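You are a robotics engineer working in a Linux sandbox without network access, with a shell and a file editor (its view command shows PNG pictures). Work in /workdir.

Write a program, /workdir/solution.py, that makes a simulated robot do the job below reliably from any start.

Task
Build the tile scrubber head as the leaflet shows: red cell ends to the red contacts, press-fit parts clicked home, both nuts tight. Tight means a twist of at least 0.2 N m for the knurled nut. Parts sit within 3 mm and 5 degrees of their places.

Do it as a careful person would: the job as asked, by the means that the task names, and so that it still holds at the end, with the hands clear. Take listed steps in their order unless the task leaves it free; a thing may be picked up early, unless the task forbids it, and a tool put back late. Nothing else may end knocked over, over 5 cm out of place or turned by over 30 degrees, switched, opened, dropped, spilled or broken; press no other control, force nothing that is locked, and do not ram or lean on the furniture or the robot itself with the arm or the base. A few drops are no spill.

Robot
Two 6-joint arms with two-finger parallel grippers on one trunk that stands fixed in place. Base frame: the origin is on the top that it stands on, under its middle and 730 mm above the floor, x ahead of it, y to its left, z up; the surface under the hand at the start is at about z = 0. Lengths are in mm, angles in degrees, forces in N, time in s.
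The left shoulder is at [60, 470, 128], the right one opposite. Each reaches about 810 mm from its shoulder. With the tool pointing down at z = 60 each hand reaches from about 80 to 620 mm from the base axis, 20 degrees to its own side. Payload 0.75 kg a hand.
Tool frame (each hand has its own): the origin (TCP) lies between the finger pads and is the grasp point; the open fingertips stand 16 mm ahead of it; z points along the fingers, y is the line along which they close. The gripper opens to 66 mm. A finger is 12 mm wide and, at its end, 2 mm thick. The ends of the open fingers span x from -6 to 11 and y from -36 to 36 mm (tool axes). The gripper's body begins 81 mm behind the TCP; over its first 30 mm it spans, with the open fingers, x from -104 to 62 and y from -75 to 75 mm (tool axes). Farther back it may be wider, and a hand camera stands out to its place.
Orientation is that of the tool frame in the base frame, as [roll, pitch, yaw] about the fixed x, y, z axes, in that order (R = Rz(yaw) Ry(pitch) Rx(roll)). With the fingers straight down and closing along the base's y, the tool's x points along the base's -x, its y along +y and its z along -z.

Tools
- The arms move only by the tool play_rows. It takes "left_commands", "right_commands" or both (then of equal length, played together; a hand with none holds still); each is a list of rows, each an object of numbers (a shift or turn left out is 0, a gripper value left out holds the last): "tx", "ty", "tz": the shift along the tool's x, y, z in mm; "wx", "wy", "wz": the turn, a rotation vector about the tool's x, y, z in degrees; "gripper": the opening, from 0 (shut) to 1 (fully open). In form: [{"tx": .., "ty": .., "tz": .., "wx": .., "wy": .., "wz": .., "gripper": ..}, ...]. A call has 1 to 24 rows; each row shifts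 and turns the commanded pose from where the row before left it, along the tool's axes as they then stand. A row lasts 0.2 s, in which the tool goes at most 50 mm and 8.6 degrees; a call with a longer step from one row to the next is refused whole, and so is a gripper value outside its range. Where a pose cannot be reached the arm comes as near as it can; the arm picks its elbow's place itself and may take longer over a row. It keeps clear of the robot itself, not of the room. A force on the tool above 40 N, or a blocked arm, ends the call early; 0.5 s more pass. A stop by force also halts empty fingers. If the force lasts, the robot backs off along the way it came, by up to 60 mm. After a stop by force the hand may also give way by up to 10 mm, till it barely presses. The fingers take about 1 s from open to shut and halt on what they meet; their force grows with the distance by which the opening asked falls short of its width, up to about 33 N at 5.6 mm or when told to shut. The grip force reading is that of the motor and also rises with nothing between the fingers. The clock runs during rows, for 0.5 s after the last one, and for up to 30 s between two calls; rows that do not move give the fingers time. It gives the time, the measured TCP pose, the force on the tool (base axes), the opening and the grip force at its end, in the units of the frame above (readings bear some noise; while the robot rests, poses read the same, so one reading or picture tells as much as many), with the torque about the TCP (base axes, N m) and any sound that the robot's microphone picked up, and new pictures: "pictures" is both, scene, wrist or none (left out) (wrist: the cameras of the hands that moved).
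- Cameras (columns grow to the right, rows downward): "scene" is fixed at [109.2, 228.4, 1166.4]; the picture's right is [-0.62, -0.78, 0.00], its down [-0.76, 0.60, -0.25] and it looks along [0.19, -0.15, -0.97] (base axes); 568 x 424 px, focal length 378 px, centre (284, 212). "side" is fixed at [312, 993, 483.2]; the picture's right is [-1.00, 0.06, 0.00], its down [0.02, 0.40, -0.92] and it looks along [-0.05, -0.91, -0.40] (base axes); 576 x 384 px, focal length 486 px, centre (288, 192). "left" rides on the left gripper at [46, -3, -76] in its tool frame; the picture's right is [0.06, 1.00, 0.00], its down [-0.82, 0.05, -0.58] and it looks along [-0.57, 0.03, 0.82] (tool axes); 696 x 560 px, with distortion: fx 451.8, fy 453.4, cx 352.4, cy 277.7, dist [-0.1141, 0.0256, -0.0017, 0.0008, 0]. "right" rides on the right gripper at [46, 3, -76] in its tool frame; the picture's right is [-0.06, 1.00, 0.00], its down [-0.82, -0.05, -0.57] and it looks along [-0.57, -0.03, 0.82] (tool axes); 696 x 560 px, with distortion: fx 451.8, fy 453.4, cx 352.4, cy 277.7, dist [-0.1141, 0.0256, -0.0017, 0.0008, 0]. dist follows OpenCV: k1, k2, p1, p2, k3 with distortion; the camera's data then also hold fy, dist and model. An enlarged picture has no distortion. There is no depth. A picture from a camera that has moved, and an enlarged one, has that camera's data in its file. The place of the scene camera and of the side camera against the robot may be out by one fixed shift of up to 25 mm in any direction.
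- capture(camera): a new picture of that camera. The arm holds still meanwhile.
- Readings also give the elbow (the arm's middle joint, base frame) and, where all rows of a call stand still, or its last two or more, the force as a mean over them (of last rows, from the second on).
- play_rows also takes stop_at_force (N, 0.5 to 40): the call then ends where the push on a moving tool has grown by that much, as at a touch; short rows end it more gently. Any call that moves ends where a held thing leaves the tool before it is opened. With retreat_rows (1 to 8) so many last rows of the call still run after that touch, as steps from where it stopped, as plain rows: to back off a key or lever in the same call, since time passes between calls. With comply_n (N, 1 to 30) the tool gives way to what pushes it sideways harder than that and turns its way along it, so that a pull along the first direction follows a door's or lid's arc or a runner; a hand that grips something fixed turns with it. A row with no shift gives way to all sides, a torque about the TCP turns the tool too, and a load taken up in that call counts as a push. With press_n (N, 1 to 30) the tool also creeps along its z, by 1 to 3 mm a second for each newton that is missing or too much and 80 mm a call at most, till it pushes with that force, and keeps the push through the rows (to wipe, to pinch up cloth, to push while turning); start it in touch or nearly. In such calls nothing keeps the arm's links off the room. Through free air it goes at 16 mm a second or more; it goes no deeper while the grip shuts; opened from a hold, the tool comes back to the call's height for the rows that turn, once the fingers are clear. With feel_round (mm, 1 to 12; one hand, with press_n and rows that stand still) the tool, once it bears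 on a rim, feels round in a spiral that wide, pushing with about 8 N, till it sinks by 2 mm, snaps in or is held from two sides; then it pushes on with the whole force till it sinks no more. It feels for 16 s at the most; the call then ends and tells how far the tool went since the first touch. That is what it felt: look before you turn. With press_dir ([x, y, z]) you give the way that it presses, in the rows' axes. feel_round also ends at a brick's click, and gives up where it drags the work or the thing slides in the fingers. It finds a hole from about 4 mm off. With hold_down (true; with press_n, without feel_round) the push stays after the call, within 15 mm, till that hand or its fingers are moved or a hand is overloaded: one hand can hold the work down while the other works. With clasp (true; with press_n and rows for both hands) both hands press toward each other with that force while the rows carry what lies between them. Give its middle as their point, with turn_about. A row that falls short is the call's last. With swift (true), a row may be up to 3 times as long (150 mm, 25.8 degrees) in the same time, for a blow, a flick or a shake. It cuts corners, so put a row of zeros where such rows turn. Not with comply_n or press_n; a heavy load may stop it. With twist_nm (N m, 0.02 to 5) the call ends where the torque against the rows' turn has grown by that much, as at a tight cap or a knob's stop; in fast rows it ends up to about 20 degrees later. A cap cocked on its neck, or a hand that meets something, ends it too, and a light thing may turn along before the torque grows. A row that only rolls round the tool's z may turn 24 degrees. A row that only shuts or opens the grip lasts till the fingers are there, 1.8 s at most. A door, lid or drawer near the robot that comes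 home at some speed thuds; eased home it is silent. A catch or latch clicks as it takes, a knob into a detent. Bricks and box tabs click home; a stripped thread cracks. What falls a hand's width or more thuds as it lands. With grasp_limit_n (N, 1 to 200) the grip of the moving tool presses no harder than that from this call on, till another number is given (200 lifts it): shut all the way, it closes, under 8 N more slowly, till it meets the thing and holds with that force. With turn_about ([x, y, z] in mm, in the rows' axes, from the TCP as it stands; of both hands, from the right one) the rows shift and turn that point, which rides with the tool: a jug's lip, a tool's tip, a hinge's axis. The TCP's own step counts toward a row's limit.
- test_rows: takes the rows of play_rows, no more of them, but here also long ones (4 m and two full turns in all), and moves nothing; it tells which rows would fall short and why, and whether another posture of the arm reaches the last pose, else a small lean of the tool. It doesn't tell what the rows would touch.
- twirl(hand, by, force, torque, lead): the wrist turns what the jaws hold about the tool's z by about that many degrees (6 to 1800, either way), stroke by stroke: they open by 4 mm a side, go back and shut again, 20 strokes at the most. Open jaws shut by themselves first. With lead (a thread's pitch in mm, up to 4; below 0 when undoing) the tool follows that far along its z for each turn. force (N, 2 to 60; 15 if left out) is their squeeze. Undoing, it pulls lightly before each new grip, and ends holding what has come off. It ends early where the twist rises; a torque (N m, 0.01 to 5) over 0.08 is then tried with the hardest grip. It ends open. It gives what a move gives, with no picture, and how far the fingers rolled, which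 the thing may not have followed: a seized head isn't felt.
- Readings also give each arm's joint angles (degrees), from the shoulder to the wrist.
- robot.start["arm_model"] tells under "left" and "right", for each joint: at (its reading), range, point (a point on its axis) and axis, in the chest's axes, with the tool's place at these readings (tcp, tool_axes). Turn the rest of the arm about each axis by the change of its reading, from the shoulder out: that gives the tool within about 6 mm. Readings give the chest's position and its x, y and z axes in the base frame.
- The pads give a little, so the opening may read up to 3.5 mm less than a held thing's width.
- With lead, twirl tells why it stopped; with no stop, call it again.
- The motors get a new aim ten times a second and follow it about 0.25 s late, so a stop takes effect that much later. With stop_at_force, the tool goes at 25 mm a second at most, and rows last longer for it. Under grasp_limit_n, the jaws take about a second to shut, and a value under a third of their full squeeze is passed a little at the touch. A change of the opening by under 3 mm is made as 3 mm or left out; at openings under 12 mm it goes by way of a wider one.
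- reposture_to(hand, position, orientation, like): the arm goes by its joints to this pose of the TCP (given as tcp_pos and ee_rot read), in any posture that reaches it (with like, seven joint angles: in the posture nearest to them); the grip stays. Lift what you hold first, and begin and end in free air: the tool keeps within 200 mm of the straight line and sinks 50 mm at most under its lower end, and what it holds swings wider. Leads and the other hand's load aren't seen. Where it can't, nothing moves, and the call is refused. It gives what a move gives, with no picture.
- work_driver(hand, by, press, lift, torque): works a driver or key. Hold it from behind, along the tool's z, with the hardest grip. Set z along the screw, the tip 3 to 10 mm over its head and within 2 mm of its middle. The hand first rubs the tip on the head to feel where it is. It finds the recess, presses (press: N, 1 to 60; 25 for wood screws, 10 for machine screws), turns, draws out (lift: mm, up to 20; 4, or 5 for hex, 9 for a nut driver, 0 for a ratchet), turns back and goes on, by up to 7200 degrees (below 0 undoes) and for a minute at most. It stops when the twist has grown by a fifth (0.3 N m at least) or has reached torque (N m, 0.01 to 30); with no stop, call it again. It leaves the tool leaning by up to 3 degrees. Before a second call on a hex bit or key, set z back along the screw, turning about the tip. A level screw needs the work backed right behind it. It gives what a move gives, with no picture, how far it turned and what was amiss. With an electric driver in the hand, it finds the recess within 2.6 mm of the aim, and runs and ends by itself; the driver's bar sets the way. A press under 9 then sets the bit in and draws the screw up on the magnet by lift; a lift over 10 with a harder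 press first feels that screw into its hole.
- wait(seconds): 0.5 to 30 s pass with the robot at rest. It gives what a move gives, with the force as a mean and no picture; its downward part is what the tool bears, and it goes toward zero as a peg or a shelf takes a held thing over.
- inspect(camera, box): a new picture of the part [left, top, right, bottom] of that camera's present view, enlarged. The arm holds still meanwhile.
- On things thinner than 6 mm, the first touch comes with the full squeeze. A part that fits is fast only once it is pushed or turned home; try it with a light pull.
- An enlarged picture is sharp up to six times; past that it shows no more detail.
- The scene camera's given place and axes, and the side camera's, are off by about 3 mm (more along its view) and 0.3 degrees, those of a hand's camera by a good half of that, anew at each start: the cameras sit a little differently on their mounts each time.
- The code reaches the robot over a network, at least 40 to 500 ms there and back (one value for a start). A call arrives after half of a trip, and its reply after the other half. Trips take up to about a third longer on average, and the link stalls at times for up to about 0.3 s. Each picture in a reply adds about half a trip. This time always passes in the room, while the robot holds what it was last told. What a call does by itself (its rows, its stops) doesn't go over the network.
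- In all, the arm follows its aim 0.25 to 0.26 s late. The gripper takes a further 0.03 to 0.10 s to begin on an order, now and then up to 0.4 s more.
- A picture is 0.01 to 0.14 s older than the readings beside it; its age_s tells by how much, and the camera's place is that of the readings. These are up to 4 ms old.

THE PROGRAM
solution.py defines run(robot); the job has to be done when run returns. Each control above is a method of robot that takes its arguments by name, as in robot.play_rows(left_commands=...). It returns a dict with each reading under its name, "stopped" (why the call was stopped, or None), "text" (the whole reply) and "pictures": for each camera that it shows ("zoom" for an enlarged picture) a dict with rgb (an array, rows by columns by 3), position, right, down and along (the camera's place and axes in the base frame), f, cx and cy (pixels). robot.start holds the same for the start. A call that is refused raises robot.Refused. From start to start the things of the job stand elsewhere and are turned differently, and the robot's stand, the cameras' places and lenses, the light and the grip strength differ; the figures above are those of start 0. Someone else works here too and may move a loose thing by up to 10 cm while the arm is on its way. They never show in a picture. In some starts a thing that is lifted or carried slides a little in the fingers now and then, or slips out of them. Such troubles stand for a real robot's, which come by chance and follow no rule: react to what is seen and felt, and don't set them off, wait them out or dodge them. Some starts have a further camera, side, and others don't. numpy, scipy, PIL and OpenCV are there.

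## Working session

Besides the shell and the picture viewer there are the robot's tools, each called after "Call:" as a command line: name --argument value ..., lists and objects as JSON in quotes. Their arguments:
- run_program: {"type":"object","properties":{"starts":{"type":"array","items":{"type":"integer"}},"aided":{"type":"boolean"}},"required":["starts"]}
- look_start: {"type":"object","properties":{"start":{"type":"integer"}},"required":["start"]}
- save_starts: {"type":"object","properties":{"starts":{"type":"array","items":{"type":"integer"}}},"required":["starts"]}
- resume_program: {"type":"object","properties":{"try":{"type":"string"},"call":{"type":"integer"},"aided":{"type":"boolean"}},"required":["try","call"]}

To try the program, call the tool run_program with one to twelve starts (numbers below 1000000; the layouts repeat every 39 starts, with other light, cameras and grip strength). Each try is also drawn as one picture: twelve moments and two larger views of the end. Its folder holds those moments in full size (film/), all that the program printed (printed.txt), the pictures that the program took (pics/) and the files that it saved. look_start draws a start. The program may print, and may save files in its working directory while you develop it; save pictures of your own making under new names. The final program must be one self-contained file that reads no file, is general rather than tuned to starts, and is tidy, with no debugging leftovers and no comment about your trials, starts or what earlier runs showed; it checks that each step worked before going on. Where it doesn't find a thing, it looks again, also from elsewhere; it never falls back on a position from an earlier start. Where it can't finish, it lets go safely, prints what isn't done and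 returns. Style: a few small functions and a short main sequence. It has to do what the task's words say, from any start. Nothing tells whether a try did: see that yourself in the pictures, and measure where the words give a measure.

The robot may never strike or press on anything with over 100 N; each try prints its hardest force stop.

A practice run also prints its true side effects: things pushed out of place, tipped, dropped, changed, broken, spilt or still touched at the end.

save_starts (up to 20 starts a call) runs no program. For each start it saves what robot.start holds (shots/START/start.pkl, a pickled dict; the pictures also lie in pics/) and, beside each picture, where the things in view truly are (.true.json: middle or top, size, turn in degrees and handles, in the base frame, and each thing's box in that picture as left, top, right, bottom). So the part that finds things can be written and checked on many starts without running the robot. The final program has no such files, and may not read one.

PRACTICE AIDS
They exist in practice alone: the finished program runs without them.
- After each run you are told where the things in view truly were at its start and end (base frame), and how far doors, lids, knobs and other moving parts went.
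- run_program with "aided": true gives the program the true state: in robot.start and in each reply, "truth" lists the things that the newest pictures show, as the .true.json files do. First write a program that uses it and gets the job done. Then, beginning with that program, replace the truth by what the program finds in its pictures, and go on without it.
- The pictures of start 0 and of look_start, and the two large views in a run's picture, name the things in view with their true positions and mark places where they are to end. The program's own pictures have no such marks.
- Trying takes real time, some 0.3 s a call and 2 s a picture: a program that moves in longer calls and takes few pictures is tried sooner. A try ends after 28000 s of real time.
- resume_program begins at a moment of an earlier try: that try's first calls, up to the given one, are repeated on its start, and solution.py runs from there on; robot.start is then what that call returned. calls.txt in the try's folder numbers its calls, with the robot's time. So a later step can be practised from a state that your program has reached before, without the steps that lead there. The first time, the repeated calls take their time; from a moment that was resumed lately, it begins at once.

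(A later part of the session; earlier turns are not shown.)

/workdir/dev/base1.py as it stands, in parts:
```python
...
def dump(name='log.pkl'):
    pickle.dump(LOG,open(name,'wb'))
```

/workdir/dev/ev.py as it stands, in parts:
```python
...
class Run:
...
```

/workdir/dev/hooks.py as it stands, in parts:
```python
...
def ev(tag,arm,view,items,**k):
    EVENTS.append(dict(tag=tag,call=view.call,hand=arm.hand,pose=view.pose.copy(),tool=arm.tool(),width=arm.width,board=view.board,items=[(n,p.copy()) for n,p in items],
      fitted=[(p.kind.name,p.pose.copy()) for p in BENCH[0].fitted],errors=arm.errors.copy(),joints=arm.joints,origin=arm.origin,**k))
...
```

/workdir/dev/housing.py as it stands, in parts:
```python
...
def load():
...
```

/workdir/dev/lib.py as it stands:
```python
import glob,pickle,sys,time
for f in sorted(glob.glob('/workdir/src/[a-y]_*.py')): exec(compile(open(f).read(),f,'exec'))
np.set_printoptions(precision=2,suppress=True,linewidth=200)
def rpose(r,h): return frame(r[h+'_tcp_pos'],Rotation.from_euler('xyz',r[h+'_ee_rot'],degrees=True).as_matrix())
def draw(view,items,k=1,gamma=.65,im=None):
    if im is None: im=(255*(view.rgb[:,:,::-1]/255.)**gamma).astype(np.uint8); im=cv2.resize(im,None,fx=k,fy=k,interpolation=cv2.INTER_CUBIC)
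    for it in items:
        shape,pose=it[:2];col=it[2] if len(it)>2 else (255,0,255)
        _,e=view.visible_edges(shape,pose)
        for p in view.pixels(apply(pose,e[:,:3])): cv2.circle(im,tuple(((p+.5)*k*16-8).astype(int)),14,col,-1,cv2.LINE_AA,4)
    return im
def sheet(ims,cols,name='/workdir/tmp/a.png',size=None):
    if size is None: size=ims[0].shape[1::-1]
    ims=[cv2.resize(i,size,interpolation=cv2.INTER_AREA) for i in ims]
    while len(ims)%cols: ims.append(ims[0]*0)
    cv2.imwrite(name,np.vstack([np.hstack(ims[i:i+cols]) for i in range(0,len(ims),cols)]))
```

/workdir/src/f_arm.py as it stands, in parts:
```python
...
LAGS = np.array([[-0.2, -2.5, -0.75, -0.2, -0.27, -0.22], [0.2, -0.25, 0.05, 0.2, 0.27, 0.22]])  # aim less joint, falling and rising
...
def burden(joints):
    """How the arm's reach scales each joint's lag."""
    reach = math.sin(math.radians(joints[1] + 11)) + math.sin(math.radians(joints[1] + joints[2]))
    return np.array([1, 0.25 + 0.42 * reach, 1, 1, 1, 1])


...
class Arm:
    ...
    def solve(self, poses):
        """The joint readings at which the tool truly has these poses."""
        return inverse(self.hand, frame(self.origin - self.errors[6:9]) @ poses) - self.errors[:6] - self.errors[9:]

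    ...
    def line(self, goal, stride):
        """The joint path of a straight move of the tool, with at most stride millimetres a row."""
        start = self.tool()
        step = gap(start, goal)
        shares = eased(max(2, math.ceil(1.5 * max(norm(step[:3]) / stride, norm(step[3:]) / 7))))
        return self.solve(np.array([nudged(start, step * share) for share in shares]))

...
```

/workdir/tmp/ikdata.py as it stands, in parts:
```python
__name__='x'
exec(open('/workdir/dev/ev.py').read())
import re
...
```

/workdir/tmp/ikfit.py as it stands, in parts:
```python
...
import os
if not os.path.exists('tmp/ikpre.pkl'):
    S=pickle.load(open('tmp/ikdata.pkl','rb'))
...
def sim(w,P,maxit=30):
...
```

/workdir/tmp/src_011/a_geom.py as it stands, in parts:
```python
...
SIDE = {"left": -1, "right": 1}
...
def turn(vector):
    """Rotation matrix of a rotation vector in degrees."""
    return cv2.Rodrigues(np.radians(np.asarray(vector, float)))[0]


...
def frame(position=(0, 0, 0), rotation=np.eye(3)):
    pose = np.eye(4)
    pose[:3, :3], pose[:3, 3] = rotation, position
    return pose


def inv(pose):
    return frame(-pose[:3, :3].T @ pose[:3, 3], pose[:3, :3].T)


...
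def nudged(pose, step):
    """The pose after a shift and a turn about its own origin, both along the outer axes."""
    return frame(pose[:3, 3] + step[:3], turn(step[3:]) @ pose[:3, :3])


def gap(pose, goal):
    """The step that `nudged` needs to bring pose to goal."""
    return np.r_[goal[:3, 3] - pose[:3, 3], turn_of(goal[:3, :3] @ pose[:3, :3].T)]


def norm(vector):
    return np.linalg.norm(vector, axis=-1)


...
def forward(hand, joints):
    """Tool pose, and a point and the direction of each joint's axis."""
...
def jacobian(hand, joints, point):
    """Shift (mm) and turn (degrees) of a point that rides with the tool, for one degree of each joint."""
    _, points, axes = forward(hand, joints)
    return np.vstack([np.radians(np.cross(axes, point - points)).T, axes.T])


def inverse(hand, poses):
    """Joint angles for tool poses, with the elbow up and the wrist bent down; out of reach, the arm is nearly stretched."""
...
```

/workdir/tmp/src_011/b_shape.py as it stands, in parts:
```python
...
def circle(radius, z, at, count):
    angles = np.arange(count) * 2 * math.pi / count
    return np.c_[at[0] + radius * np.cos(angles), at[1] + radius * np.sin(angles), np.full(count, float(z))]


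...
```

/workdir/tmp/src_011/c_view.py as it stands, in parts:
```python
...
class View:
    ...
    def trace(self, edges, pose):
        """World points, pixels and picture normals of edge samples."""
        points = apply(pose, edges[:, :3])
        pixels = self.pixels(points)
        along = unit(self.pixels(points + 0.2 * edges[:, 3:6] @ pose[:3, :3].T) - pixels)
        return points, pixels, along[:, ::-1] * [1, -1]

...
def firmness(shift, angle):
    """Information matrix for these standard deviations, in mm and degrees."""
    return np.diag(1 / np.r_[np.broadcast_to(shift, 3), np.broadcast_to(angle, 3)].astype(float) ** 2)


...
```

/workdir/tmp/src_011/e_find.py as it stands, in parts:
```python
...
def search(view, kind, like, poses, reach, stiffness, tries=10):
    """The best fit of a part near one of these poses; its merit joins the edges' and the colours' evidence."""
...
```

```bash
cd /workdir; cat > tmp/ikres.py <<'E'
__name__='x'
exec(open('/workdir/tmp/ikfit.py').read())
E,meta=sim(1,np.array([(1e-3,.1,.1,30)]));E=-E[:,0]
C={(n,h,c['call']):c for n,h,seq in S for c in seq}
np.set_printoptions(precision=2,suppress=True,linewidth=200,sign=' ',floatmode='fixed')
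for e,m in zip(E,meta):
    if (m[0],m[1]) in [(a,b) for a,b in zip(sys.argv[1::2],sys.argv[2::2])]:
        c=C[m[:3]];Q=c['Q'];print(m[0],m[2],'q',c['q'][[1,2,4]].round().astype(int),'res',e,'cart',(c['J'][-1]@e)[:3],'rows',len(Q)//2,'lastdq',(Q[-1]-Q[max(0,len(Q)-12)])[[1,2,4]],'S' if m[4] else '')
E
python3 tmp/ikres.py 012:0 left 012:0 right 012:8 left| cut -c1-200
```

```text
012:0 16 q [ 15  79  71] res [-0.04 -0.12 -0.34  0.21  0.20  0.29] cart [-0.02 -0.56  2.99] rows 24 lastdq [13.20 -3.89 -3.01] 
012:0 17 q [ 15  79  71] res [ 0.00  0.02  0.03 -0.21 -0.00  0.07] cart [ 0.50  0.46 -0.30] rows 2 lastdq [ 0.00  0.00  0.00] 
012:0 18 q [ 23  69  75] res [ 0.09  0.34 -0.67  0.12  0.57 -0.31] cart [-0.47 -1.15  0.40] rows 14 lastdq [ 2.12 -2.47  1.06] 
012:0 19 q [ 21  72  74] res [ 0.05  0.19  0.04 -0.36 -0.02  0.25] cart [ 0.62  0.38 -2.36] rows 24 lastdq [-0.31  0.51 -0.27] 
012:0 20 q [-12  98  87] res [-0.11 -0.06 -0.10 -0.17 -0.07  0.07] cart [ 1.25 -0.40  0.86] rows 24 lastdq [-4.79  7.01  3.58] 
012:0 21 q [-17 106  91] res [-0.02 -0.10 -0.05 -0.17  0.08 -0.23] cart [ 0.73  0.20  0.68] rows 8 lastdq [-3.22  4.72  2.40] 
012:0 30 q [-14 127  73] res [ 0.03 -0.41 -0.12  0.09  0.16  0.06] cart [-0.00 -0.45  2.31] rows 24 lastdq [ 0.86  5.31 -4.57] 
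012:0 31 q [-14 129  72] res [-0.27 -0.25 -0.05  0.11  0.20 -0.15] cart [-0.01  0.80  1.36] rows 4 lastdq [ 0.13  0.76 -0.67] 
012:0 34 q [-17 106  91] res [ 0.02  0.59 -0.17 -0.22  0.18  0.18] cart [ 0.51 -1.19 -1.92] rows 24 lastdq [ 0.07 -3.76  2.29] 
012:0 35 q [-17 106  91] res [ 0.09  0.00 -0.08 -0.02 -0.01  0.16] cart [-0.40 -0.26  0.41] rows 2 lastdq [ 0.01 -0.14  0.09] 
012:0 62 q [  36   45  109] res [-0.02 -0.45  0.05 -0.12  0.14  0.36] cart [-0.15  1.19  3.69] rows 24 lastdq [21.80 -1.81  0.54] 
012:0 63 q [  36   45  109] res [-0.01 -0.50  0.21 -0.00 -0.12 -0.00] cart [-0.34  0.58  3.21] rows 2 lastdq [ 0.00  0.00  0.00] 
012:0 64 q [ -7 108 109] res [-0.16 -0.30 -0.14  0.11  0.21 -0.54] cart [-0.56  0.11  1.98] rows 17 lastdq [-10.83  16.11   0.10] 
012:0 65 q [  14   80  105] res [ 0.30 -0.03  0.03 -0.18 -0.11  0.55] cart [ 0.33 -1.28 -0.04] rows 9 lastdq [ 12.96 -16.90  -2.03] 
012:0 66 q [  19   73  103] res [ 0.29  0.15 -0.38  0.14  0.11  0.04] cart [-0.13 -2.80  0.70] rows 9 lastdq [ 2.41 -3.73 -1.21] 
012:0 67 q [ -6 105 105] res [-0.10  0.39 -0.60  0.14  0.13  0.11] cart [ 1.57 -1.89  0.85] rows 10 lastdq [-12.66  16.90   1.08] 
012:0 68 q [-14 129  71] res [ 0.22 -0.03 -0.15  0.12 -0.07  0.38] cart [ 0.52 -1.64  0.80] rows 10 lastdq [ -3.08   9.69 -13.94] 
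012:0 71 q [-17 107  91] res [ 0.30  0.16  0.13 -0.19  0.20  0.29] cart [-0.60  0.91 -1.49] rows 24 lastdq [-0.00 -3.69  2.31] 
012:0 72 q [-17 106  91] res [ 0.34 -0.01  0.21 -0.02  0.01  0.34] cart [-1.40  0.98 -1.06] rows 2 lastdq [ 0.00 -0.14  0.09] 
012:0 125 q [   6  108   75] res [-0.16 -0.52  0.73 -0.23 -0.19  0.16] cart [-3.18  1.58 -0.28] rows 18 lastdq [ 4.39  0.04 -2.83] 
012:0 126 q [  10  115   64] res [ 0.02 -0.41  0.11 -0.49 -0.08  0.14] cart [-0.12  1.40  1.60] rows 6 lastdq [  3.44   6.29 -10.34] 
012:0 127 q [  11  116   62] res [ 0.05 -0.40  0.22 -0.46 -0.30  0.20] cart [-0.03  1.21  1.07] rows 3 lastdq [ 1.32  0.73 -1.92] 
012:0 129 q [   8  115   65] res [-0.22 -0.21  0.32 -0.37 -0.35 -0.26] cart [-0.56  2.52 -0.46] rows 7 lastdq [-2.52 -1.59  3.76] 
012:0 130 q [ 45  42  77] res [ 0.07  0.15 -0.14 -0.31  0.61  0.07] cart [-0.85  1.41 -1.36] rows 19 lastdq [ 9.29 -6.55  1.15] 
012:0 131 q [ 45  44  76] res [-0.03 -0.36  1.37 -0.03 -0.94 -0.11] cart [-0.28  1.09 -3.81] rows 7 lastdq [ 2.67  0.01 -0.66] S
012:0 132 q [ 44  45  75] res [-0.13 -0.46  1.51  0.07 -0.68 -0.28] cart [-0.63  2.58 -3.85] rows 7 lastdq [ 2.44  0.10 -0.53] S
012:0 133 q [ 44  46  74] res [-0.10 -0.52  1.36 -0.23 -0.65 -0.24] cart [ 0.03  2.75 -2.34] rows 7 lastdq [ 2.54  0.08 -0.59] S
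012:0 134 q [ 43  47  73] res [-0.19 -0.38  0.99 -0.40 -0.72 -0.10] cart [ 2.09  2.71 -1.46] rows 7 lastdq [ 2.61  0.08 -0.61] S
012:0 135 q [ 45  45  75] res [ 0.00 -0.80  1.60 -0.36 -0.77 -0.17] cart [-0.50  2.52 -0.71] rows 6 lastdq [ 1.27 -2.80  1.99] S
012:0 139 q [ 44  39  81] res [ 0.21 -0.64  1.51 -0.54 -0.48  0.10] cart [-1.86  1.67 -1.97] rows 24 lastdq [ 0.72 -2.04  1.76] 
012:0 140 q [ 47  38  81] res [-0.02 -0.66  1.10 -0.02 -0.50  0.23] cart [-0.62  1.22  0.78] rows 4 lastdq [ 2.34 -0.12  0.09] 
012:0 141 q [ 48  40  81] res [-0.13 -0.83  2.09 -0.17 -1.09  0.11] cart [-0.03  3.06 -2.86] rows 5 lastdq [ 0.81  0.80 -0.53] S
012:0 142 q [ 48  41  80] res [-0.03 -0.47  1.45 -0.30 -0.74  0.16] cart [-0.15  2.28 -3.18] rows 6 lastdq [ 0.61  0.86 -0.94] S
012:0 143 q [ 47  42  79] res [ 0.08 -0.59  1.42 -0.29 -0.64  0.18] cart [-1.23  1.69 -1.80] rows 6 lastdq [ 0.50  0.55 -0.77] S
012:0 144 q [ 48  39  81] res [-0.10 -0.82  2.03 -0.19 -0.98  0.11] cart [-0.22  2.97 -2.70] rows 6 lastdq [ 1.54 -3.61  2.36] S
012:0 169 q [ 50  21  97] res [-0.05 -1.16 -1.39  0.51  0.73  0.34] cart [-2.05  0.31 19.51] rows 5 lastdq [-2.36 -9.01  8.23] 
012:0 171 q [  2  55  95] res [-0.00  0.18  0.05 -0.19 -0.26  0.09] cart [ 1.30 -1.34 -1.14] rows 24 lastdq [-5.16 14.07 -1.02] 
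012:0 172 q [-17 106  92] res [ 0.16  0.02 -0.15 -0.23  0.06  0.15] cart [ 0.03 -0.32  0.72] rows 22 lastdq [-3.31  9.17 -0.69] 
012:0 22 q [ 16  77  71] res [-0.09 -0.04  0.24  0.02 -0.27  0.27] cart [ 0.57 -0.40 -0.93] rows 24 lastdq [12.09 -2.60 -1.73] 
012:0 23 q [ 17  77  71] res [-0.01  0.02  0.14  0.00  0.05 -0.01] cart [-0.33 -0.56 -1.10] rows 1 lastdq [ 0.00  0.00  0.00] 
012:0 24 q [ 25  67  77] res [-0.12  0.21 -0.23 -0.01  0.57  0.08] cart [ 0.14 -1.28 -0.95] rows 15 lastdq [ 1.88 -2.40  1.23] 
012:0 25 q [ 26  64  81] res [-0.00  0.16 -0.07 -0.11  0.25 -0.05] cart [ 0.22 -0.56 -1.02] rows 24 lastdq [ 0.22 -0.45  0.68] 
012:0 26 q [ 26  64  81] res [ 0.01  0.04 -0.07  0.00  0.03 -0.00] cart [ 0.03  0.18  0.00] rows 1 lastdq [ 0.00  0.00  0.00] 
012:0 27 q [ 17  77  80] res [ 0.08  0.27 -0.22 -0.19  0.04 -0.00] cart [ 0.52  0.82 -0.87] rows 18 lastdq [-1.85  2.67 -0.34] 
012:0 28 q [-17 106  91] res [-0.02 -0.10  0.13  0.02 -0.05 -0.10] cart [ 0.09 -0.44 -0.20] rows 24 lastdq [-4.80  7.52  2.88] 
012:0 29 q [-18 106  91] res [ 0.00 -0.42  0.44  0.15 -0.26 -0.11] cart [-0.31 -1.45 -0.37] rows 2 lastdq [-0.18  0.28  0.11] 
012:0 86 q [ -1 115  62] res [-0.15 -0.18  0.03 -0.11 -0.12 -0.00] cart [ 1.23 -0.40  0.96] rows 17 lastdq [ 3.51  1.77 -5.81] 
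012:0 87 q [   6  119   51] res [-0.07  0.14 -0.25  0.09 -0.02 -0.38] cart [ 0.92  1.15  0.25] rows 6 lastdq [ 5.88  3.35 -9.51] 
012:0 88 q [   8  119   49] res [ 0.04  0.02 -0.20 -0.08 -0.05  0.10] cart [ 0.76  1.23  0.73] rows 3 lastdq [ 1.55  0.63 -1.85] 
012:0 90 q [   6  118   54] res [ 0.12  0.21 -0.10 -0.35  0.38  0.21] cart [-0.24 -0.91 -0.95] rows 7 lastdq [-2.36 -1.76  3.91] 
012:0 91 q [ 41  46  89] res [ 0.11 -0.28  0.79 -0.06 -0.35 -0.23] cart [-1.45 -0.64 -1.52] rows 12 lastdq [ 18.12 -30.48  15.21] 
012:0 92 q [ 43  47  89] res [-0.16  0.04  0.54  0.04 -0.00 -0.33] cart [ 0.31 -2.28 -3.22] rows 6 lastdq [ 1.07  0.69  0.20] S
012:0 93 q [ 43  46  89] res [-0.03  0.42 -0.11  0.13  0.19  0.07] cart [-0.33 -0.24 -3.49] rows 7 lastdq [ 2.05 -0.00 -0.89] S
012:0 97 q [ 46  40  95] res [ 0.05 -0.03  0.59 -0.29 -0.18 -0.05] cart [-0.09 -1.21 -2.64] rows 17 lastdq [ 0.37 -0.93  0.82] 
012:0 98 q [ 47  41  95] res [-0.08 -0.16  0.67 -0.16 -0.44 -0.05] cart [ 0.92 -1.12 -1.86] rows 5 lastdq [ 1.42  0.55 -0.25] S
012:0 99 q [ 47  40  95] res [-0.05  0.16 -0.06  0.05  0.05 -0.14] cart [ 0.20 -0.18 -1.20] rows 6 lastdq [ 0.73  0.24 -0.25] S
012:0 100 q [ 47  41  95] res [-0.01  0.21  0.07 -0.10 -0.21 -0.06] cart [ 0.64  0.15 -2.40] rows 6 lastdq [ 0.67 -0.07  0.05] S
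012:0 101 q [ 47  41  95] res [ 0.02  0.23  0.82 -0.08 -0.51 -0.06] cart [-0.34 -0.81 -6.42] rows 6 lastdq [ 0.60  0.02  0.42] S
012:0 122 q [  50   23  104] res [ 0.21 -0.17 -2.46 -0.16  1.13 -0.10] cart [-1.06  1.47 14.38] rows 5 lastdq [-1.95 -7.18  6.15] 
012:0 124 q [-17 106  91] res [ 0.17 -0.06  0.01 -0.09 -0.23  0.17] cart [-0.54  0.57  0.28] rows 18 lastdq [-17.45  28.10  -4.21] 
012:8 16 q [ 17  76  72] res [-0.16 -0.00 -0.07 -0.18 -0.09  0.25] cart [ 1.92  0.73  0.58] rows 24 lastdq [13.52 -4.36 -2.82] 
012:8 17 q [ 17  76  72] res [ 0.02  0.08 -0.05 -0.01 -0.04  0.02] cart [ 0.10 -0.40 -0.36] rows 2 lastdq [ 0.00  0.00  0.00] 
012:8 18 q [ 22  71  75] res [ 0.03 -0.07  0.34 -0.05 -0.12  0.18] cart [-0.56  0.56 -1.32] rows 14 lastdq [ 1.28 -1.37  0.92] 
012:8 19 q [ 21  73  76] res [ 0.04  0.20  0.33 -0.12  0.16  0.16] cart [-1.00  0.95 -3.98] rows 24 lastdq [-0.18  0.27  0.03] 
012:8 20 q [-12  97  87] res [ 0.16  0.01  0.05 -0.13 -0.03  0.27] cart [-0.41  0.03 -0.36] rows 24 lastdq [-3.53  6.96  3.15] 
012:8 21 q [-17 106  91] res [-0.19  0.15 -0.05 -0.21  0.05 -0.26] cart [ 1.57 -0.55 -0.43] rows 9 lastdq [-2.36  4.65  2.10] 
012:8 28 q [ 16  71  85] res [ 0.12  0.26 -0.73  0.16  0.39  0.08] cart [ 0.00 -2.03  1.96] rows 24 lastdq [ 8.05 -8.55 -1.66] 
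012:8 29 q [ 29  68  84] res [-0.23  0.07 -0.46  0.08 -0.05  0.03] cart [ 2.66  0.24  1.84] rows 7 lastdq [10.99 -1.08 -0.18] 
012:8 30 q [ 26  81  67] res [-0.22  0.50 -0.08  0.13  0.08 -0.29] cart [ 0.79  1.22 -3.86] rows 7 lastdq [ -2.76  12.61 -15.07] 
012:8 31 q [ 28  83  64] res [ 0.08  0.20 -0.53 -0.23  0.55  0.20] cart [ 0.57 -0.34  0.82] rows 6 lastdq [ 2.69  2.39 -4.00] 
012:8 32 q [ 28  83  64] res [-0.27  0.08 -0.20  0.14  0.50 -0.27] cart [ 0.52  2.00  0.25] rows 6 lastdq [ 1.14 -0.55  1.05] S
012:8 33 q [ 28  83  64] res [ 0.11  0.17 -0.05  0.09  0.22  0.25] cart [-1.25 -0.56 -1.26] rows 6 lastdq [ 0.96 -0.02 -0.75] S
012:8 35 q [ 27  81  67] res [ 0.15  0.53 -0.17 -0.11 -0.14 -0.05] cart [ 0.32 -1.40 -3.60] rows 7 lastdq [-1.61 -1.95  3.34] 
012:8 36 q [ 40  48  96] res [-0.08 -0.30  0.02  0.11 -0.04  0.04] cart [ 0.33  0.19  2.68] rows 19 lastdq [ 7.61 -3.85  3.43] 
012:8 37 q [ 41  48  96] res [-0.10 -0.09  0.11  0.09 -0.04 -0.02] cart [ 0.28  0.53  0.28] rows 5 lastdq [ 0.94  0.22  0.57] S
012:8 41 q [ 41  46  99] res [ 0.03  0.11  0.06  0.01 -0.07  0.06] cart [-0.15 -0.24 -1.29] rows 3 lastdq [ 0.18 -1.34  1.17] 
012:8 42 q [   8  101   56] res [-0.12  0.07  0.10 -0.40  0.11  0.20] cart [ 0.23  2.22 -1.18] rows 19 lastdq [-5.92 10.18 -7.88] 
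012:8 43 q [  13  103   49] res [-0.05 -0.38  0.21 -0.23 -0.15 -0.07] cart [ 0.12  1.03  1.90] rows 7 lastdq [ 4.84  1.75 -6.21] 
012:8 44 q [  16  105   45] res [ 0.02 -0.20  0.18 -0.00 -0.36 -0.09] cart [ 0.29 -0.29  0.93] rows 5 lastdq [ 2.41  1.55 -3.55] 
012:8 46 q [  14  103   49] res [ 0.06  0.08  0.07 -0.04  0.14 -0.01] cart [-0.97  0.10 -1.17] rows 7 lastdq [-2.10 -1.76  3.63] 
012:8 47 q [ 48  37  79] res [-0.06 -0.21 -0.13  0.17  0.39 -0.21] cart [-0.46  0.80  2.79] rows 16 lastdq [10.55 -8.83  3.96] 
012:8 48 q [ 49  37  79] res [-0.01  0.52 -0.38 -0.22  0.01 -0.01] cart [ 1.29 -0.29 -3.33] rows 5 lastdq [ 0.75  0.14 -0.69] S
012:8 52 q [ 55  20  90] res [-0.01  0.73 -1.08 -0.04  0.59  0.10] cart [ 0.38 -0.13 -1.95] rows 4 lastdq [ 2.56 -7.24  4.67] 
012:8 53 q [ -9 123  73] res [-0.21 -0.31  0.54 -0.16 -0.54  0.09] cart [-0.02  1.85 -1.23] rows 15 lastdq [-13.06  21.59  -3.51] 
012:8 54 q [ -4 129  63] res [ 0.03  0.01  0.05 -0.17 -0.47 -0.09] cart [ 1.33 -0.31 -0.46] rows 7 lastdq [ 4.46  5.36 -9.10] 
012:8 57 q [-17 106  91] res [-0.21 -0.27  0.34 -0.07 -0.14 -0.15] cart [ 1.40  0.95 -0.52] rows 23 lastdq [-1.62 -3.45  3.65] 
012:8 70 q [ -9 123  74] res [-0.03 -0.24 -0.04  0.11  0.17 -0.04] cart [-0.37 -0.06  1.36] rows 24 lastdq [ 1.61  2.95 -3.14] 
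012:8 71 q [ -9 123  74] res [-0.07 -0.24  0.01  0.09  0.14 -0.15] cart [-0.35  0.25  1.13] rows 1 lastdq [ 0.00  0.00  0.00] 
012:8 72 q [ -4 129  63] res [-0.12 -0.40  0.27 -0.15 -0.30 -0.06] cart [ 0.35  1.04  0.57] rows 6 lastdq [ 4.22  5.83 -9.79] 
012:8 75 q [-17 106  91] res [ 0.18 -0.25  0.12 -0.04  0.15  0.27] cart [-0.44  1.51  0.55] rows 24 lastdq [-1.49 -3.36  3.43] 
012:8 124 q [ 25  82  57] res [ 0.15  0.25 -0.74  0.16  0.56 -0.33] cart [ 0.35 -2.25  1.52] rows 18 lastdq [ 7.35 -4.24 -6.08] 
012:8 127 q [-17 106  91] res [ 0.60 -0.48  0.13  0.08  0.14  0.88] cart [-2.72  2.36  1.52] rows 17 lastdq [-12.89   9.51   8.51] 
012:8 140 q [ 25  82  57] res [ 0.06  0.22 -0.76  0.02  0.62  0.02] cart [ 1.02 -1.11  1.98] rows 18 lastdq [ 7.36 -4.22 -6.07] 
012:8 143 q [-16 106  91] res [-0.30  0.18  0.07 -0.12 -0.28 -0.25] cart [ 1.64 -1.40 -1.18] rows 17 lastdq [-12.82   9.48   8.52] 
```

```bash
cd /workdir; cat > tmp/ikfit2.py <<'E'
__name__='x'
exec(open('/workdir/tmp/ikfit.py').read())
def sim(w,P,every,minit,seed,maxit=30):
    lam,tolp,tolr,N=P.T;out=[];meta=[]
    W=np.r_[[1e-3*57.2958]*3,[w]*3][:,None]
    for name,hand,seq in S:
        for c in seq:
            if 'reset' in c: last=c['reset'];r=np.zeros((len(P),6));q=np.tile(c['q'],(len(P),1));continue
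            if seed: r=q-last
            for Q,J,B in list(zip(c['Q'],c['J'],c['B']))[every-1::every]:
                d=Q-last;d[5]=(d[5]+180)%360-180
                if seed==2: r=q-last
                r=r-d;last=Q
                U,s,Vt=np.linalg.svd(W*J);f=lam[:,None]**2/(s**2+lam[:,None]**2);z=r@Vt.T;JV=J@Vt.T
                act=np.ones(len(P),bool)
                for it in range(maxit):
                    e=z@JV.T;act&=((norm(e[:,:3])>tolp)|(norm(e[:,3:])>tolr)|(it<minit))&(it<N)
                    if not act.any(): break
                    z[act]*=f[act]
                r=z@Vt
                q=np.clip(q,Q+r-LAGS[1]*B,Q+r-LAGS[0]*B)
            if c['free']: out.append(q-c['q']);meta.append((name,hand,c['call'],c['q'][2],'stroke' in c['tag']))
            q=np.tile(c['q'],(len(P),1))
    return np.array(out),meta
res=[]
for w,every,minit,seed in itertools.product((.1,.3,1),(1,2),(0,1),(0,1,2)):
    P=np.array([(l,tp,tr,N) for l in (1e-3,.02,.035,.05,.1,.2) for tp,tr in ((.1,.1),(.5,.3),(1,.6),(2,1.1),(3,2)) for N in (1,3,8,30)])
    E,meta=sim(w,P,every,minit,seed);m=np.array([x[3]<70 and x[3]>30 for x in meta])
    A=np.abs(E[m]-np.median(E[m],axis=0)).clip(0,1.5).mean(axis=0)
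    for p,a in zip(P,A): res.append((a[[1,2,4]].sum(),(w,every,minit,seed),p,a))
print(res[0])
for x in sorted(res,key=lambda x:x[0])[:14]: print('%.3f'%x[0],x[1],x[2].tolist(),x[3].round(3).tolist())
E
OMP_NUM_THREADS=1 timeout 550 python3 tmp/ikfit2.py | cut -c1-200; python3 - <<'E'
import pickle
L=pickle.load(open('/workdir/runs/012_start0/log.pkl','rb'))
for i in (130,131,139): print(L['calls'][i-1][2]['text'][:900]);print()
E
```

```text
(np.float64(0.943128796314618), (0.1, 1, 0, 0), array([0. , 0.1, 0.1, 1. ]), array([0.09, 0.28, 0.38, 0.12, 0.28, 0.14]))
0.927 (0.1, 2, 0, 1) [0.001, 1.0, 0.6, 1.0] [0.091, 0.284, 0.359, 0.12, 0.284, 0.144]
0.927 (0.1, 2, 0, 1) [0.001, 1.0, 0.6, 3.0] [0.091, 0.284, 0.359, 0.12, 0.284, 0.144]
0.927 (0.1, 2, 0, 1) [0.001, 1.0, 0.6, 8.0] [0.091, 0.284, 0.359, 0.12, 0.284, 0.144]
0.927 (0.1, 2, 0, 1) [0.001, 1.0, 0.6, 30.0] [0.091, 0.284, 0.359, 0.12, 0.284, 0.144]
0.927 (0.3, 2, 0, 1) [0.001, 1.0, 0.6, 1.0] [0.091, 0.284, 0.359, 0.12, 0.284, 0.144]
0.927 (0.3, 2, 0, 1) [0.001, 1.0, 0.6, 3.0] [0.091, 0.284, 0.359, 0.12, 0.284, 0.144]
0.927 (0.3, 2, 0, 1) [0.001, 1.0, 0.6, 8.0] [0.091, 0.284, 0.359, 0.12, 0.284, 0.144]
0.927 (0.3, 2, 0, 1) [0.001, 1.0, 0.6, 30.0] [0.091, 0.284, 0.359, 0.12, 0.284, 0.144]
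0.927 (1, 2, 0, 1) [0.001, 1.0, 0.6, 1.0] [0.091, 0.284, 0.359, 0.12, 0.284, 0.144]
0.927 (1, 2, 0, 1) [0.001, 1.0, 0.6, 3.0] [0.091, 0.284, 0.359, 0.12, 0.284, 0.144]
0.927 (1, 2, 0, 1) [0.001, 1.0, 0.6, 8.0] [0.091, 0.284, 0.359, 0.12, 0.284, 0.144]
0.927 (1, 2, 0, 1) [0.001, 1.0, 0.6, 30.0] [0.091, 0.284, 0.359, 0.12, 0.284, 0.144]
0.927 (1, 2, 1, 2) [0.035, 0.5, 0.3, 3.0] [0.089, 0.279, 0.365, 0.12, 0.284, 0.145]
0.927 (1, 2, 1, 2) [0.035, 0.5, 0.3, 8.0] [0.089, 0.279, 0.365, 0.12, 0.284, 0.145]
time: 319.9
left_tcp_pos: [450.1, 4.5, 117.6]
left_ee_rot: [178.5, 15.2, 120.2]
left_contact_force: [-12.9, 15.9, -3.8]
left_mean force: [-13.74, 16.74, -4.48]
left_moment: [-0.18, -0.04, 0.0]
left_gripper_width: 24.1
left_finger_force: 33.3
left_joint angles: [49.7, 45.4, 0.0, 42.0, 1.2, 77.4, -10.1]
left_elbow: [225.0, 275.0, 296.1]
right_tcp_pos: [16.7, -204.4, 237.0]
right_ee_rot: [-179.8, 0.0, 9.1]
right_contact_force: [-0.3, 5.7, 0.9]
right_mean force: [-0.59, 5.26, 1.16]
right_moment: [-0.07, -0.05, 0.02]
right_gripper_width: 36.0
right_finger_force: 0.0
right_joint angles: [99.3, -17.2, 0.0, 106.3, -0.1, 90.6, -89.9]
right_elbow: [65.2, -500.9, 432.1]
left joints allow a turn about the tool's z of: [160.0, -180.0]
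chest position: [0.2, -0.1, 128.1]
chest axes: [[1.0, 0.0, 0.0], [0.0, 1.0, 0.0], [0.0, 0.0, 1.0]]
stops so far: 1, the hardest at 40 N

time: 322.3
left_tcp_pos: [449.3, 2.0, 111.9]
left_ee_rot: [178.8, 15.7, 120.2]
left_contact_force: [2.2, -3.4, 4.3]
left_moment: [0.32, 0.12, -0.03]
left_gripper_width: 24.1
left_finger_force: 32.8
left_joint angles: [49.8, 45.3, 0.0, 43.2, 1.6, 75.9, -10.1]
left_elbow: [225.2, 275.2, 296.9]
right_tcp_pos: [16.7, -204.5, 237.1]
right_ee_rot: [-179.8, 0.0, 9.1]
right_contact_force: [-0.3, 4.7, 0.9]
right_moment: [-0.05, -0.04, 0.06]
right_gripper_width: 36.0
right_finger_force: 0.1
right_joint angles: [99.3, -17.2, 0.0, 106.3, -0.1, 90.6, -89.9]
right_elbow: [65.2, -500.9, 432.1]
left joints allow a turn about the tool's z of: [160.0, -180.0]
chest position: [0.2, -0.1, 128.1]
chest axes: [[1.0, 0.0, 0.0], [0.0, 1.0, 0.0], [0.0, 0.0, 1.0]]
stops so far: 1, the hardest at 40 N

time: 343.4
left_tcp_pos: [446.6, 4.2, 145.0]
left_ee_rot: [-169.8, -12.4, -85.1]
left_contact_force: [-18.3, 23.5, -8.3]
left_moment: [-0.34, -0.21, -0.04]
left_gripper_width: 36.1
left_finger_force: 0.0
left_joint angles: [50.8, 44.4, 0.0, 38.7, -1.6, 80.9, 146.8]
left_elbow: [219.0, 274.0, 301.0]
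right_tcp_pos: [16.5, -205.0, 237.9]
right_ee_rot: [-179.5, 0.0, 9.1]
right_contact_force: [0.5, 2.8, 0.7]
right_moment: [-0.02, -0.03, 0.04]
right_gripper_width: 36.0
right_finger_force: 0.1
right_joint angles: [99.3, -17.4, 0.0, 106.4, 0.0, 90.6, -89.9]
right_elbow: [64.9, -503.0, 432.1]
left joints allow a turn about the tool's z of: [320.0, -20.0]
chest position: [0.2, -0.1, 128.1]
chest axes: [[1.0, 0.0, 0.0], [0.0, 1.0, 0.0], [0.0, 0.0, 1.0]]
stops so far: 1, the hardest at 40 N
```

```bash
cd /workdir; cat > tmp/tau.py <<'E'
__name__='x'
exec(open('/workdir/dev/ev.py').read())
np.set_printoptions(precision=2,suppress=True,linewidth=200,sign=' ',floatmode='fixed')
S=pickle.load(open('tmp/ikpre.pkl','rb'));rows=[]
for name,hand,seq in S:
    R=Run(name)
    for c in seq:
        if 'Q' not in c: continue
        r=R.calls[c['call']-1][2];q=np.delete(r[hand+'_joint angles'],2);P=forward(hand,q)[0]
        J=jacobian(hand,q,P[:3,3]);F=np.array(r.get(hand+'_mean force',r[hand+'_contact_force']));M=np.array(r[hand+'_moment'])
        tau=J[:3].T@F*57.2958e-3+J[3:].T@M
        rows.append((name,hand,c['call'],c['free'],q,c['Q'][-1]-q,tau,q-c['q']))
pickle.dump(rows,open('tmp/tau.pkl','wb'))
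q,lag,tau,dq=[np.array([r[i] for r in rows]) for i in (4,5,6,7)]
print('reading - inverse',dq.mean(0),dq.std(0))
ims=[]
for j in range(6):
    im=np.full((400,400,3),255,np.uint8);sx=[1,4,3,1,2,1][j];sy=np.abs(tau[:,j]).max()
    for r,l,t,qq in zip(rows,lag[:,j],tau[:,j],q): cv2.circle(im,(int(200+l/sx*190),int(200-t/sy*190)),2,(200,0,0) if qq[2]>52 else (0,0,255),-1 if r[3] else 1)
    cv2.line(im,(200,0),(200,400),(0,0,0));cv2.line(im,(0,200),(400,200),(0,0,0));cv2.putText(im,'J%d x%g y%.2f'%(j+1,sx,sy),(4,14),0,.5,(0,0,0));ims.append(im)
sheet(ims,3)
for r in rows:
    if r[:2]==('012:0','left') and 125<r[2]<149: print(r[2],r[5],r[6])
E
python3 tmp/tau.py | cut -c1-200
```

```text
reading - inverse [ 0.00  0.11 -0.09 -0.01 -0.01 -0.04] [ 0.04  0.13  0.26  0.06  0.14  0.06]
126 [ 0.17  0.12 -0.07  0.79 -0.02  0.13] [-0.28 -1.81 -1.83 -0.04  0.07 -0.08]
127 [ 0.13  0.19 -0.10  0.66  0.17 -0.39] [-0.40 -1.79 -1.97 -0.04 -0.10 -0.02]
128 [ 0.13  0.09 -0.20  0.26  0.17  0.01] [-0.11 -2.29 -1.85  0.20 -0.09 -0.03]
129 [ 0.15 -1.80 -1.04  0.22  0.63  0.44] [ 0.31  2.47  1.61  0.01 -0.57 -0.02]
130 [ 0.08 -0.61 -0.41  0.11 -0.35  0.20] [-0.12  2.81  5.30  0.00  4.25  0.02]
131 [ 0.18 -0.12 -1.34  0.21  0.45  0.36] [ 0.32 -2.36 -1.94  0.01 -0.68 -0.05]
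132 [ 0.37  0.02 -1.27 -0.31  0.34  0.56] [-0.49 -3.82 -2.28 -0.02 -0.25  0.04]
133 [ 0.33  0.11 -1.29  0.03  0.42  0.50] [-0.61 -2.08  0.15 -0.09  1.27  0.01]
134 [ 0.39 -0.08 -0.88  0.54  0.32  0.47] [-0.60 -4.95 -3.32 -0.20 -0.74 -0.04]
135 [ 0.19  0.28 -2.12  0.33  0.88  0.46] [-0.15  2.52  5.65 -0.08  4.70 -0.02]
136 [ 0.13  0.53 -0.95  0.25  1.52  0.07] [-0.80 -7.04 -7.36  0.10 -3.89  0.01]
137 [ 0.06  0.88 -0.28  0.17  0.61  0.11] [ -0.57 -12.21 -10.72   0.07  -4.66   0.06]
138 [ 0.05  0.11 -2.08  0.24  0.77 -0.01] [ 0.06  2.93  5.63  0.11  4.28  0.01]
139 [ 0.02  0.37 -2.38  0.35  0.97  0.18] [-0.53  4.15  7.18 -0.05  5.79 -0.01]
140 [ 0.03  0.33 -1.94  0.22  0.91  0.01] [ 0.19 -1.18  0.11 -0.05  0.98 -0.02]
141 [-0.08  0.43 -1.88  0.45  0.83 -0.30] [-0.04 -0.79  1.14 -0.11  1.88  0.01]
142 [ 0.28  0.03 -1.23  0.01  0.49 -0.34] [-0.52 -2.12 -1.02 -0.17  0.24  0.04]
143 [ 0.10  0.28 -1.61  0.49  0.47 -0.29] [-0.25 -1.28  0.31 -0.17  1.25  0.03]
144 [-0.13  0.49 -2.78  0.39  1.32 -0.23] [-0.13  3.43  6.75 -0.09  5.79  0.04]
145 [ 0.07 -0.25 -1.38  0.09  1.22 -0.63] [ 0.34 -6.15 -6.92  0.01 -4.42  0.00]
146 [ 0.07 -0.35 -1.48  0.29  0.52 -0.00] [ 0.30 -2.24 -3.48  0.09 -2.61 -0.01]
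147 [-0.03 -0.39 -1.38  0.09  1.32 -0.10] [ 0.43 -0.98 -2.13  0.10 -1.88  0.00]
148 [-0.03 -0.39 -2.08  0.29  1.02  0.40] [ 0.12 -3.22 -4.60 -0.09 -3.35 -0.04]
```

View /workdir/tmp/a.png

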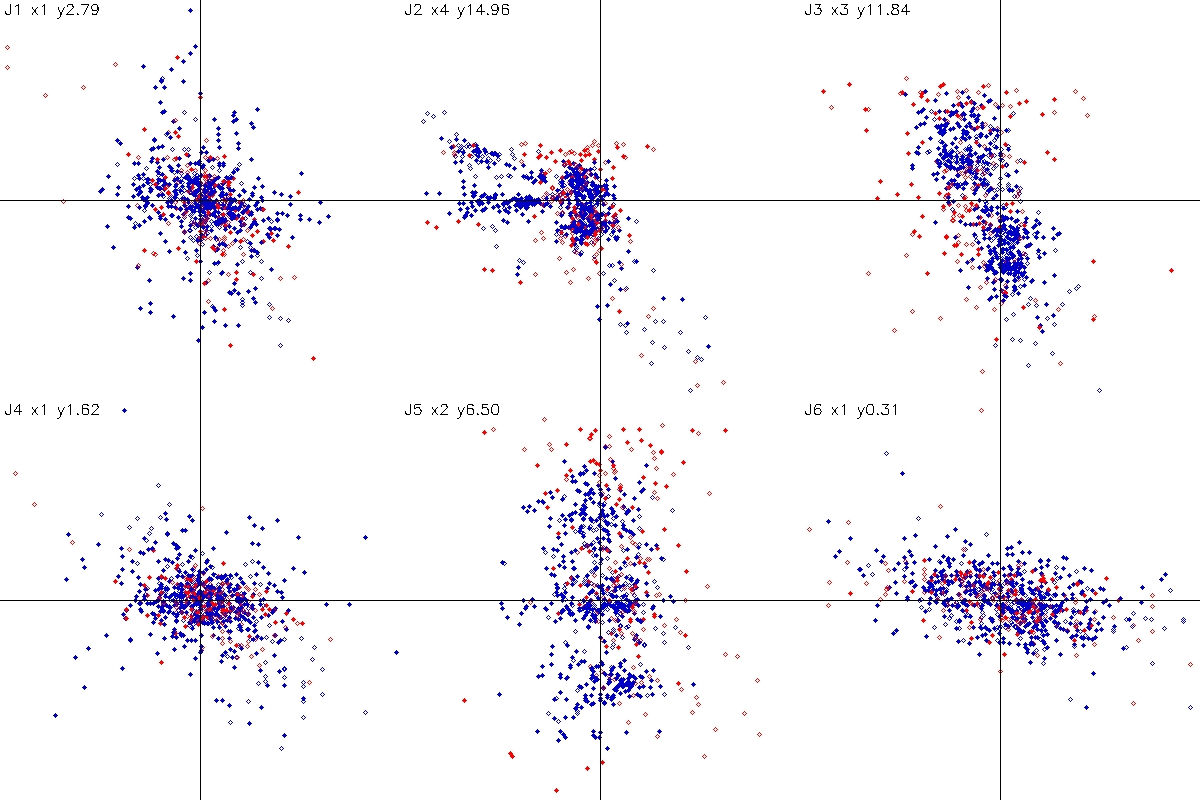

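```bash
cd /workdir; cat > tmp/drift.py <<'E'
__name__='x'
exec(open('/workdir/dev/ev.py').read())
import re
np.set_printoptions(precision=2,suppress=True,linewidth=200,sign=' ',floatmode='fixed')
def epochs(name,hand,both):
    R=Run(name);tags=collections.defaultdict(str)
    for l in open(R.dir+'/trace.txt'):
        if l[:4].strip().isdigit(): tags[int(l[:4])]+=l[11:]
    cmd=None;out=[]
    for i,(n,k,r) in enumerate(R.calls,1):
        if hand+'_tcp_pos' not in r: continue
        P=rpose(r,hand);q=inverse(hand,P)
        if n=='reposture_to' and k['hand']==hand:
            cmd=frame(k['position'],Rotation.from_euler('xyz',k['orientation'],degrees=True).as_matrix());out.append(dict(kind='rep',call=i,cmd=cmd,P=P,D=[]));last=q
        elif n=='reposture_to' and cmd is not None: out.append(dict(kind='orep',call=i,cmd=cmd,P=P,D=[]))
        if n=='play_rows' and hand+'_commands' in k:
            qq=last
            for row in k[hand+'_commands']:
                cmd=cmd@frame([row.get(x,0) for x in('tx','ty','tz')],turn([row.get(x,0) for x in('wx','wy','wz')]));Q=inverse(hand,cmd);B=burden(Q)
                qq=np.clip(qq,Q-LAGS[1]*B,Q-LAGS[0]*B)
            last=q
            if r['stopped']: cmd=P;out.append(dict(kind='stop',call=i,cmd=cmd,P=P,D=[]));continue
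            if not re.search('dip|wiggle|roll|fingers|let go',tags[i]) and len(k[hand+'_commands'])>3: out[-1]['D'].append((cmd,Q,q-qq))
        elif n=='play_rows' and r['stopped'] and cmd is not None: out.append(dict(kind='ostop',call=i,cmd=cmd,P=P,D=[]))
    return out
sig=np.array([.12,.25,.3,.18,.27,.2])
def cost(hand,D,E,scale=1):
    return sum((((res-(inverse(hand,E@c)-Q))/sig)**2).clip(0,9).sum() for c,Q,res in D)/max(1,len(D))
for d in sorted(glob.glob('runs/012_start*')):
    name='012:'+d.split('start')[1]
    for hand in SIDE:
        for e in epochs(name,hand,0):
            if len(e['D'])<4: continue
            D=e['D'];p0=e['cmd'][:3,3];A=[];b=[]
            for c,Q,res in D:
                Ji=np.linalg.inv(jacobian(hand,Q,p0));A.append(Ji/sig[:,None]);b.append(res/sig)
            A=np.vstack(A);b=np.concatenate(b);x=np.linalg.solve(A.T@A+firmness(4,1),A.T@b)
            E=nudged(e['cmd'],x)@inv(e['cmd'])
            print(name,hand[0],e['kind'],e['call'],len(D),'none %.1f meas %.1f fit %.1f'%(cost(hand,D,np.eye(4)),cost(hand,D,e['P']@inv(e['cmd'])),cost(hand,D,E)),x,'meas',gap(e['cmd'],e['P']))
E
python3 tmp/drift.py | cut -c1-200
```

```text
012:0 l orep 2 7 none 6.0 meas 28.3 fit 4.4 [ 0.47 -0.27  1.20 -0.10 -0.10  0.05] meas [ 1.18 -2.20 -6.57  1.76 -0.37  0.60]
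012:0 l rep 33 7 none 9.6 meas 9.4 fit 8.0 [-0.32 -0.47  0.57  0.01 -0.05  0.04] meas [ 0.10  0.10  0.10  0.09 -0.11 -0.01]
012:0 l orep 123 15 none 21.5 meas 17.0 fit 6.0 [-0.81  0.69 -1.43  0.25 -0.07  0.08] meas [-0.83  0.93 -4.42  0.92 -0.25  0.12]
012:0 r rep 2 5 none 3.4 meas 29.8 fit 2.9 [ 0.45  0.18 -0.22 -0.06 -0.05 -0.02] meas [-0.02  2.20 -6.17 -1.58 -0.25 -0.30]
012:0 r orep 70 11 none 6.1 meas 24.6 fit 4.4 [ 0.37 -0.51 -0.92 -0.24  0.05  0.07] meas [-0.06 -0.20 -5.44 -0.85 -0.19 -0.11]
012:1 l orep 2 7 none 5.6 meas 26.7 fit 4.4 [ 0.10 -0.84 -1.07 -0.05 -0.09  0.08] meas [ 0.18 -2.10 -6.87  1.70 -0.16  0.20]
012:1 r rep 2 4 none 10.0 meas 30.6 fit 6.5 [-0.13 -1.14  1.16  0.27 -0.11  0.02] meas [ 0.78  2.30 -6.77 -1.57 -0.34 -0.50]
012:1 r orep 51 12 none 8.2 meas 29.1 fit 7.9 [ 0.79 -0.57  0.15  0.06 -0.11 -0.04] meas [-0.82 -1.58 -5.06 -1.02 -0.46 -0.33]
012:1 r rep 85 17 none 8.2 meas 8.3 fit 7.2 [-0.03  0.59  0.13  0.03  0.07  0.04] meas [-0.10 -0.00 -1.00 -0.12 -0.01  0.02]
012:1 r rep 161 10 none 11.4 meas 13.9 fit 7.5 [-0.22 -0.95 -1.81 -0.19  0.23  0.02] meas [ 0.40  0.30 -2.30 -0.14  0.17 -0.01]
012:13 l orep 2 12 none 11.5 meas 30.8 fit 9.5 [-0.46 -1.01 -0.62 -0.05 -0.03  0.07] meas [-0.62 -2.20 -6.87  1.57 -0.34  0.40]
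012:13 r rep 2 9 none 3.6 meas 31.1 fit 2.8 [-0.11  0.09 -0.42 -0.01  0.08 -0.12] meas [ 0.28  2.80 -6.27 -1.68 -0.26 -0.70]
012:13 r rep 65 8 none 8.7 meas 7.2 fit 6.7 [ 0.18  0.20 -0.00 -0.09  0.11  0.03] meas [-0.10  0.30 -0.20 -0.06  0.08  0.00]
012:13 r rep 92 9 none 13.2 meas 14.8 fit 7.0 [ 0.25 -0.48 -5.52 -0.54  0.26 -0.25] meas [-1.60 -0.20 -4.90 -0.58  0.62  0.03]
012:2 l orep 2 7 none 8.1 meas 32.7 fit 7.1 [-0.01 -0.37  0.66  0.04  0.03  0.04] meas [ 0.18 -2.40 -6.97  1.65 -0.46  0.40]
012:2 l rep 27 43 none 8.2 meas 9.0 fit 7.2 [-0.17  0.72  0.48  0.06  0.00 -0.05] meas [-0.40 -0.20  0.10 -0.10  0.10  0.07]
012:2 r rep 2 4 none 4.9 meas 24.5 fit 3.2 [-0.04  0.36 -0.65 -0.15  0.06  0.10] meas [ 1.18  1.80 -5.77 -1.50 -0.13 -0.40]
012:2 r orep 27 23 none 11.4 meas 26.3 fit 11.1 [-0.15 -0.22 -0.09  0.02  0.01  0.10] meas [-0.65  3.45 -6.15 -1.19 -0.23  0.10]
012:3 l orep 2 26 none 5.7 meas 23.8 fit 5.7 [-0.08  0.14  0.16 -0.03 -0.02 -0.01] meas [ 0.38 -1.40 -6.67  1.28 -0.20  0.10]
012:3 r rep 2 32 none 10.5 meas 27.7 fit 9.4 [ 0.27 -0.38  0.61 -0.06  0.11 -0.03] meas [ 0.48  2.00 -6.37 -1.47 -0.33 -0.40]
012:6 l orep 2 37 none 9.9 meas 31.4 fit 8.9 [ 0.64 -0.26 -0.15 -0.07 -0.04  0.00] meas [-0.42 -1.50 -6.27  1.66 -0.36  0.30]
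012:6 r rep 2 4 none 9.5 meas 28.4 fit 5.6 [-0.87  0.90  0.28  0.19 -0.10 -0.24] meas [ 0.18  2.90 -6.47 -1.57 -0.34 -0.50]
012:7 l orep 2 6 none 4.9 meas 28.7 fit 4.7 [ 0.12 -0.32 -0.16  0.00  0.05  0.05] meas [-0.32 -1.60 -7.07  1.58 -0.25  0.20]
012:7 l rep 27 17 none 7.1 meas 7.1 fit 4.8 [ 0.10 -0.59  0.19  0.04 -0.02  0.02] meas [ 0.10 -0.20 -1.80  0.17  0.23 -0.01]
012:7 l rep 64 4 none 9.1 meas 28.6 fit 7.3 [ 0.01 -0.82  0.36 -0.21 -0.01  0.02] meas [ -0.40   1.10 -10.20   0.96   0.53   0.03]
012:7 r rep 2 4 none 4.1 meas 33.5 fit 2.8 [-0.24 -0.33 -0.45 -0.08 -0.01 -0.10] meas [ 0.98  3.20 -6.27 -1.88 -0.28 -0.80]
012:8 l orep 2 23 none 6.7 meas 30.9 fit 5.5 [ 0.53 -0.40 -0.31 -0.01 -0.09  0.06] meas [ 0.18 -2.30 -7.57  1.99 -0.21  0.40]
012:8 r rep 2 4 none 8.4 meas 28.2 fit 6.9 [-0.17  1.11 -0.15 -0.05  0.10 -0.06] meas [ 0.68  3.00 -6.87 -1.57 -0.34 -0.50]
012:8 r orep 74 20 none 6.5 meas 27.3 fit 3.9 [ 0.84  0.06 -0.55 -0.04  0.13  0.08] meas [-0.24  2.21 -4.47 -0.86 -0.17  0.03]
012:9 l orep 2 8 none 5.8 meas 31.2 fit 4.3 [ 0.46  0.67 -0.49  0.11  0.06 -0.01] meas [-0.12 -2.20 -6.47  1.57 -0.34  0.40]
012:9 l rep 29 10 none 13.0 meas 12.1 fit 13.5 [-0.75  1.67  2.41 -0.37 -0.01  0.09] meas [-0.30 -0.20 -1.30 -0.08  0.21 -0.01]
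012:9 l rep 61 8 none 3.6 meas 9.8 fit 2.7 [ 0.37  0.62  0.86  0.01 -0.10  0.04] meas [ 0.10  0.70 -1.50  0.39  0.12 -0.02]
012:9 l rep 82 20 none 6.0 meas 8.0 fit 5.6 [-0.09 -0.24 -0.33  0.02 -0.01 -0.04] meas [-0.10 -0.10 -0.50 -0.00  0.10  0.10]
012:9 l rep 129 4 none 4.7 meas 15.8 fit 2.4 [-1.22 -0.38 -1.59  0.15  0.12  0.00] meas [-0.20  0.40 -2.90  0.40  0.30  0.04]
012:9 r rep 2 4 none 6.7 meas 28.3 fit 5.4 [-0.28 -0.64  0.57 -0.01 -0.01 -0.06] meas [ 1.48  2.50 -6.37 -1.68 -0.26 -0.50]
```

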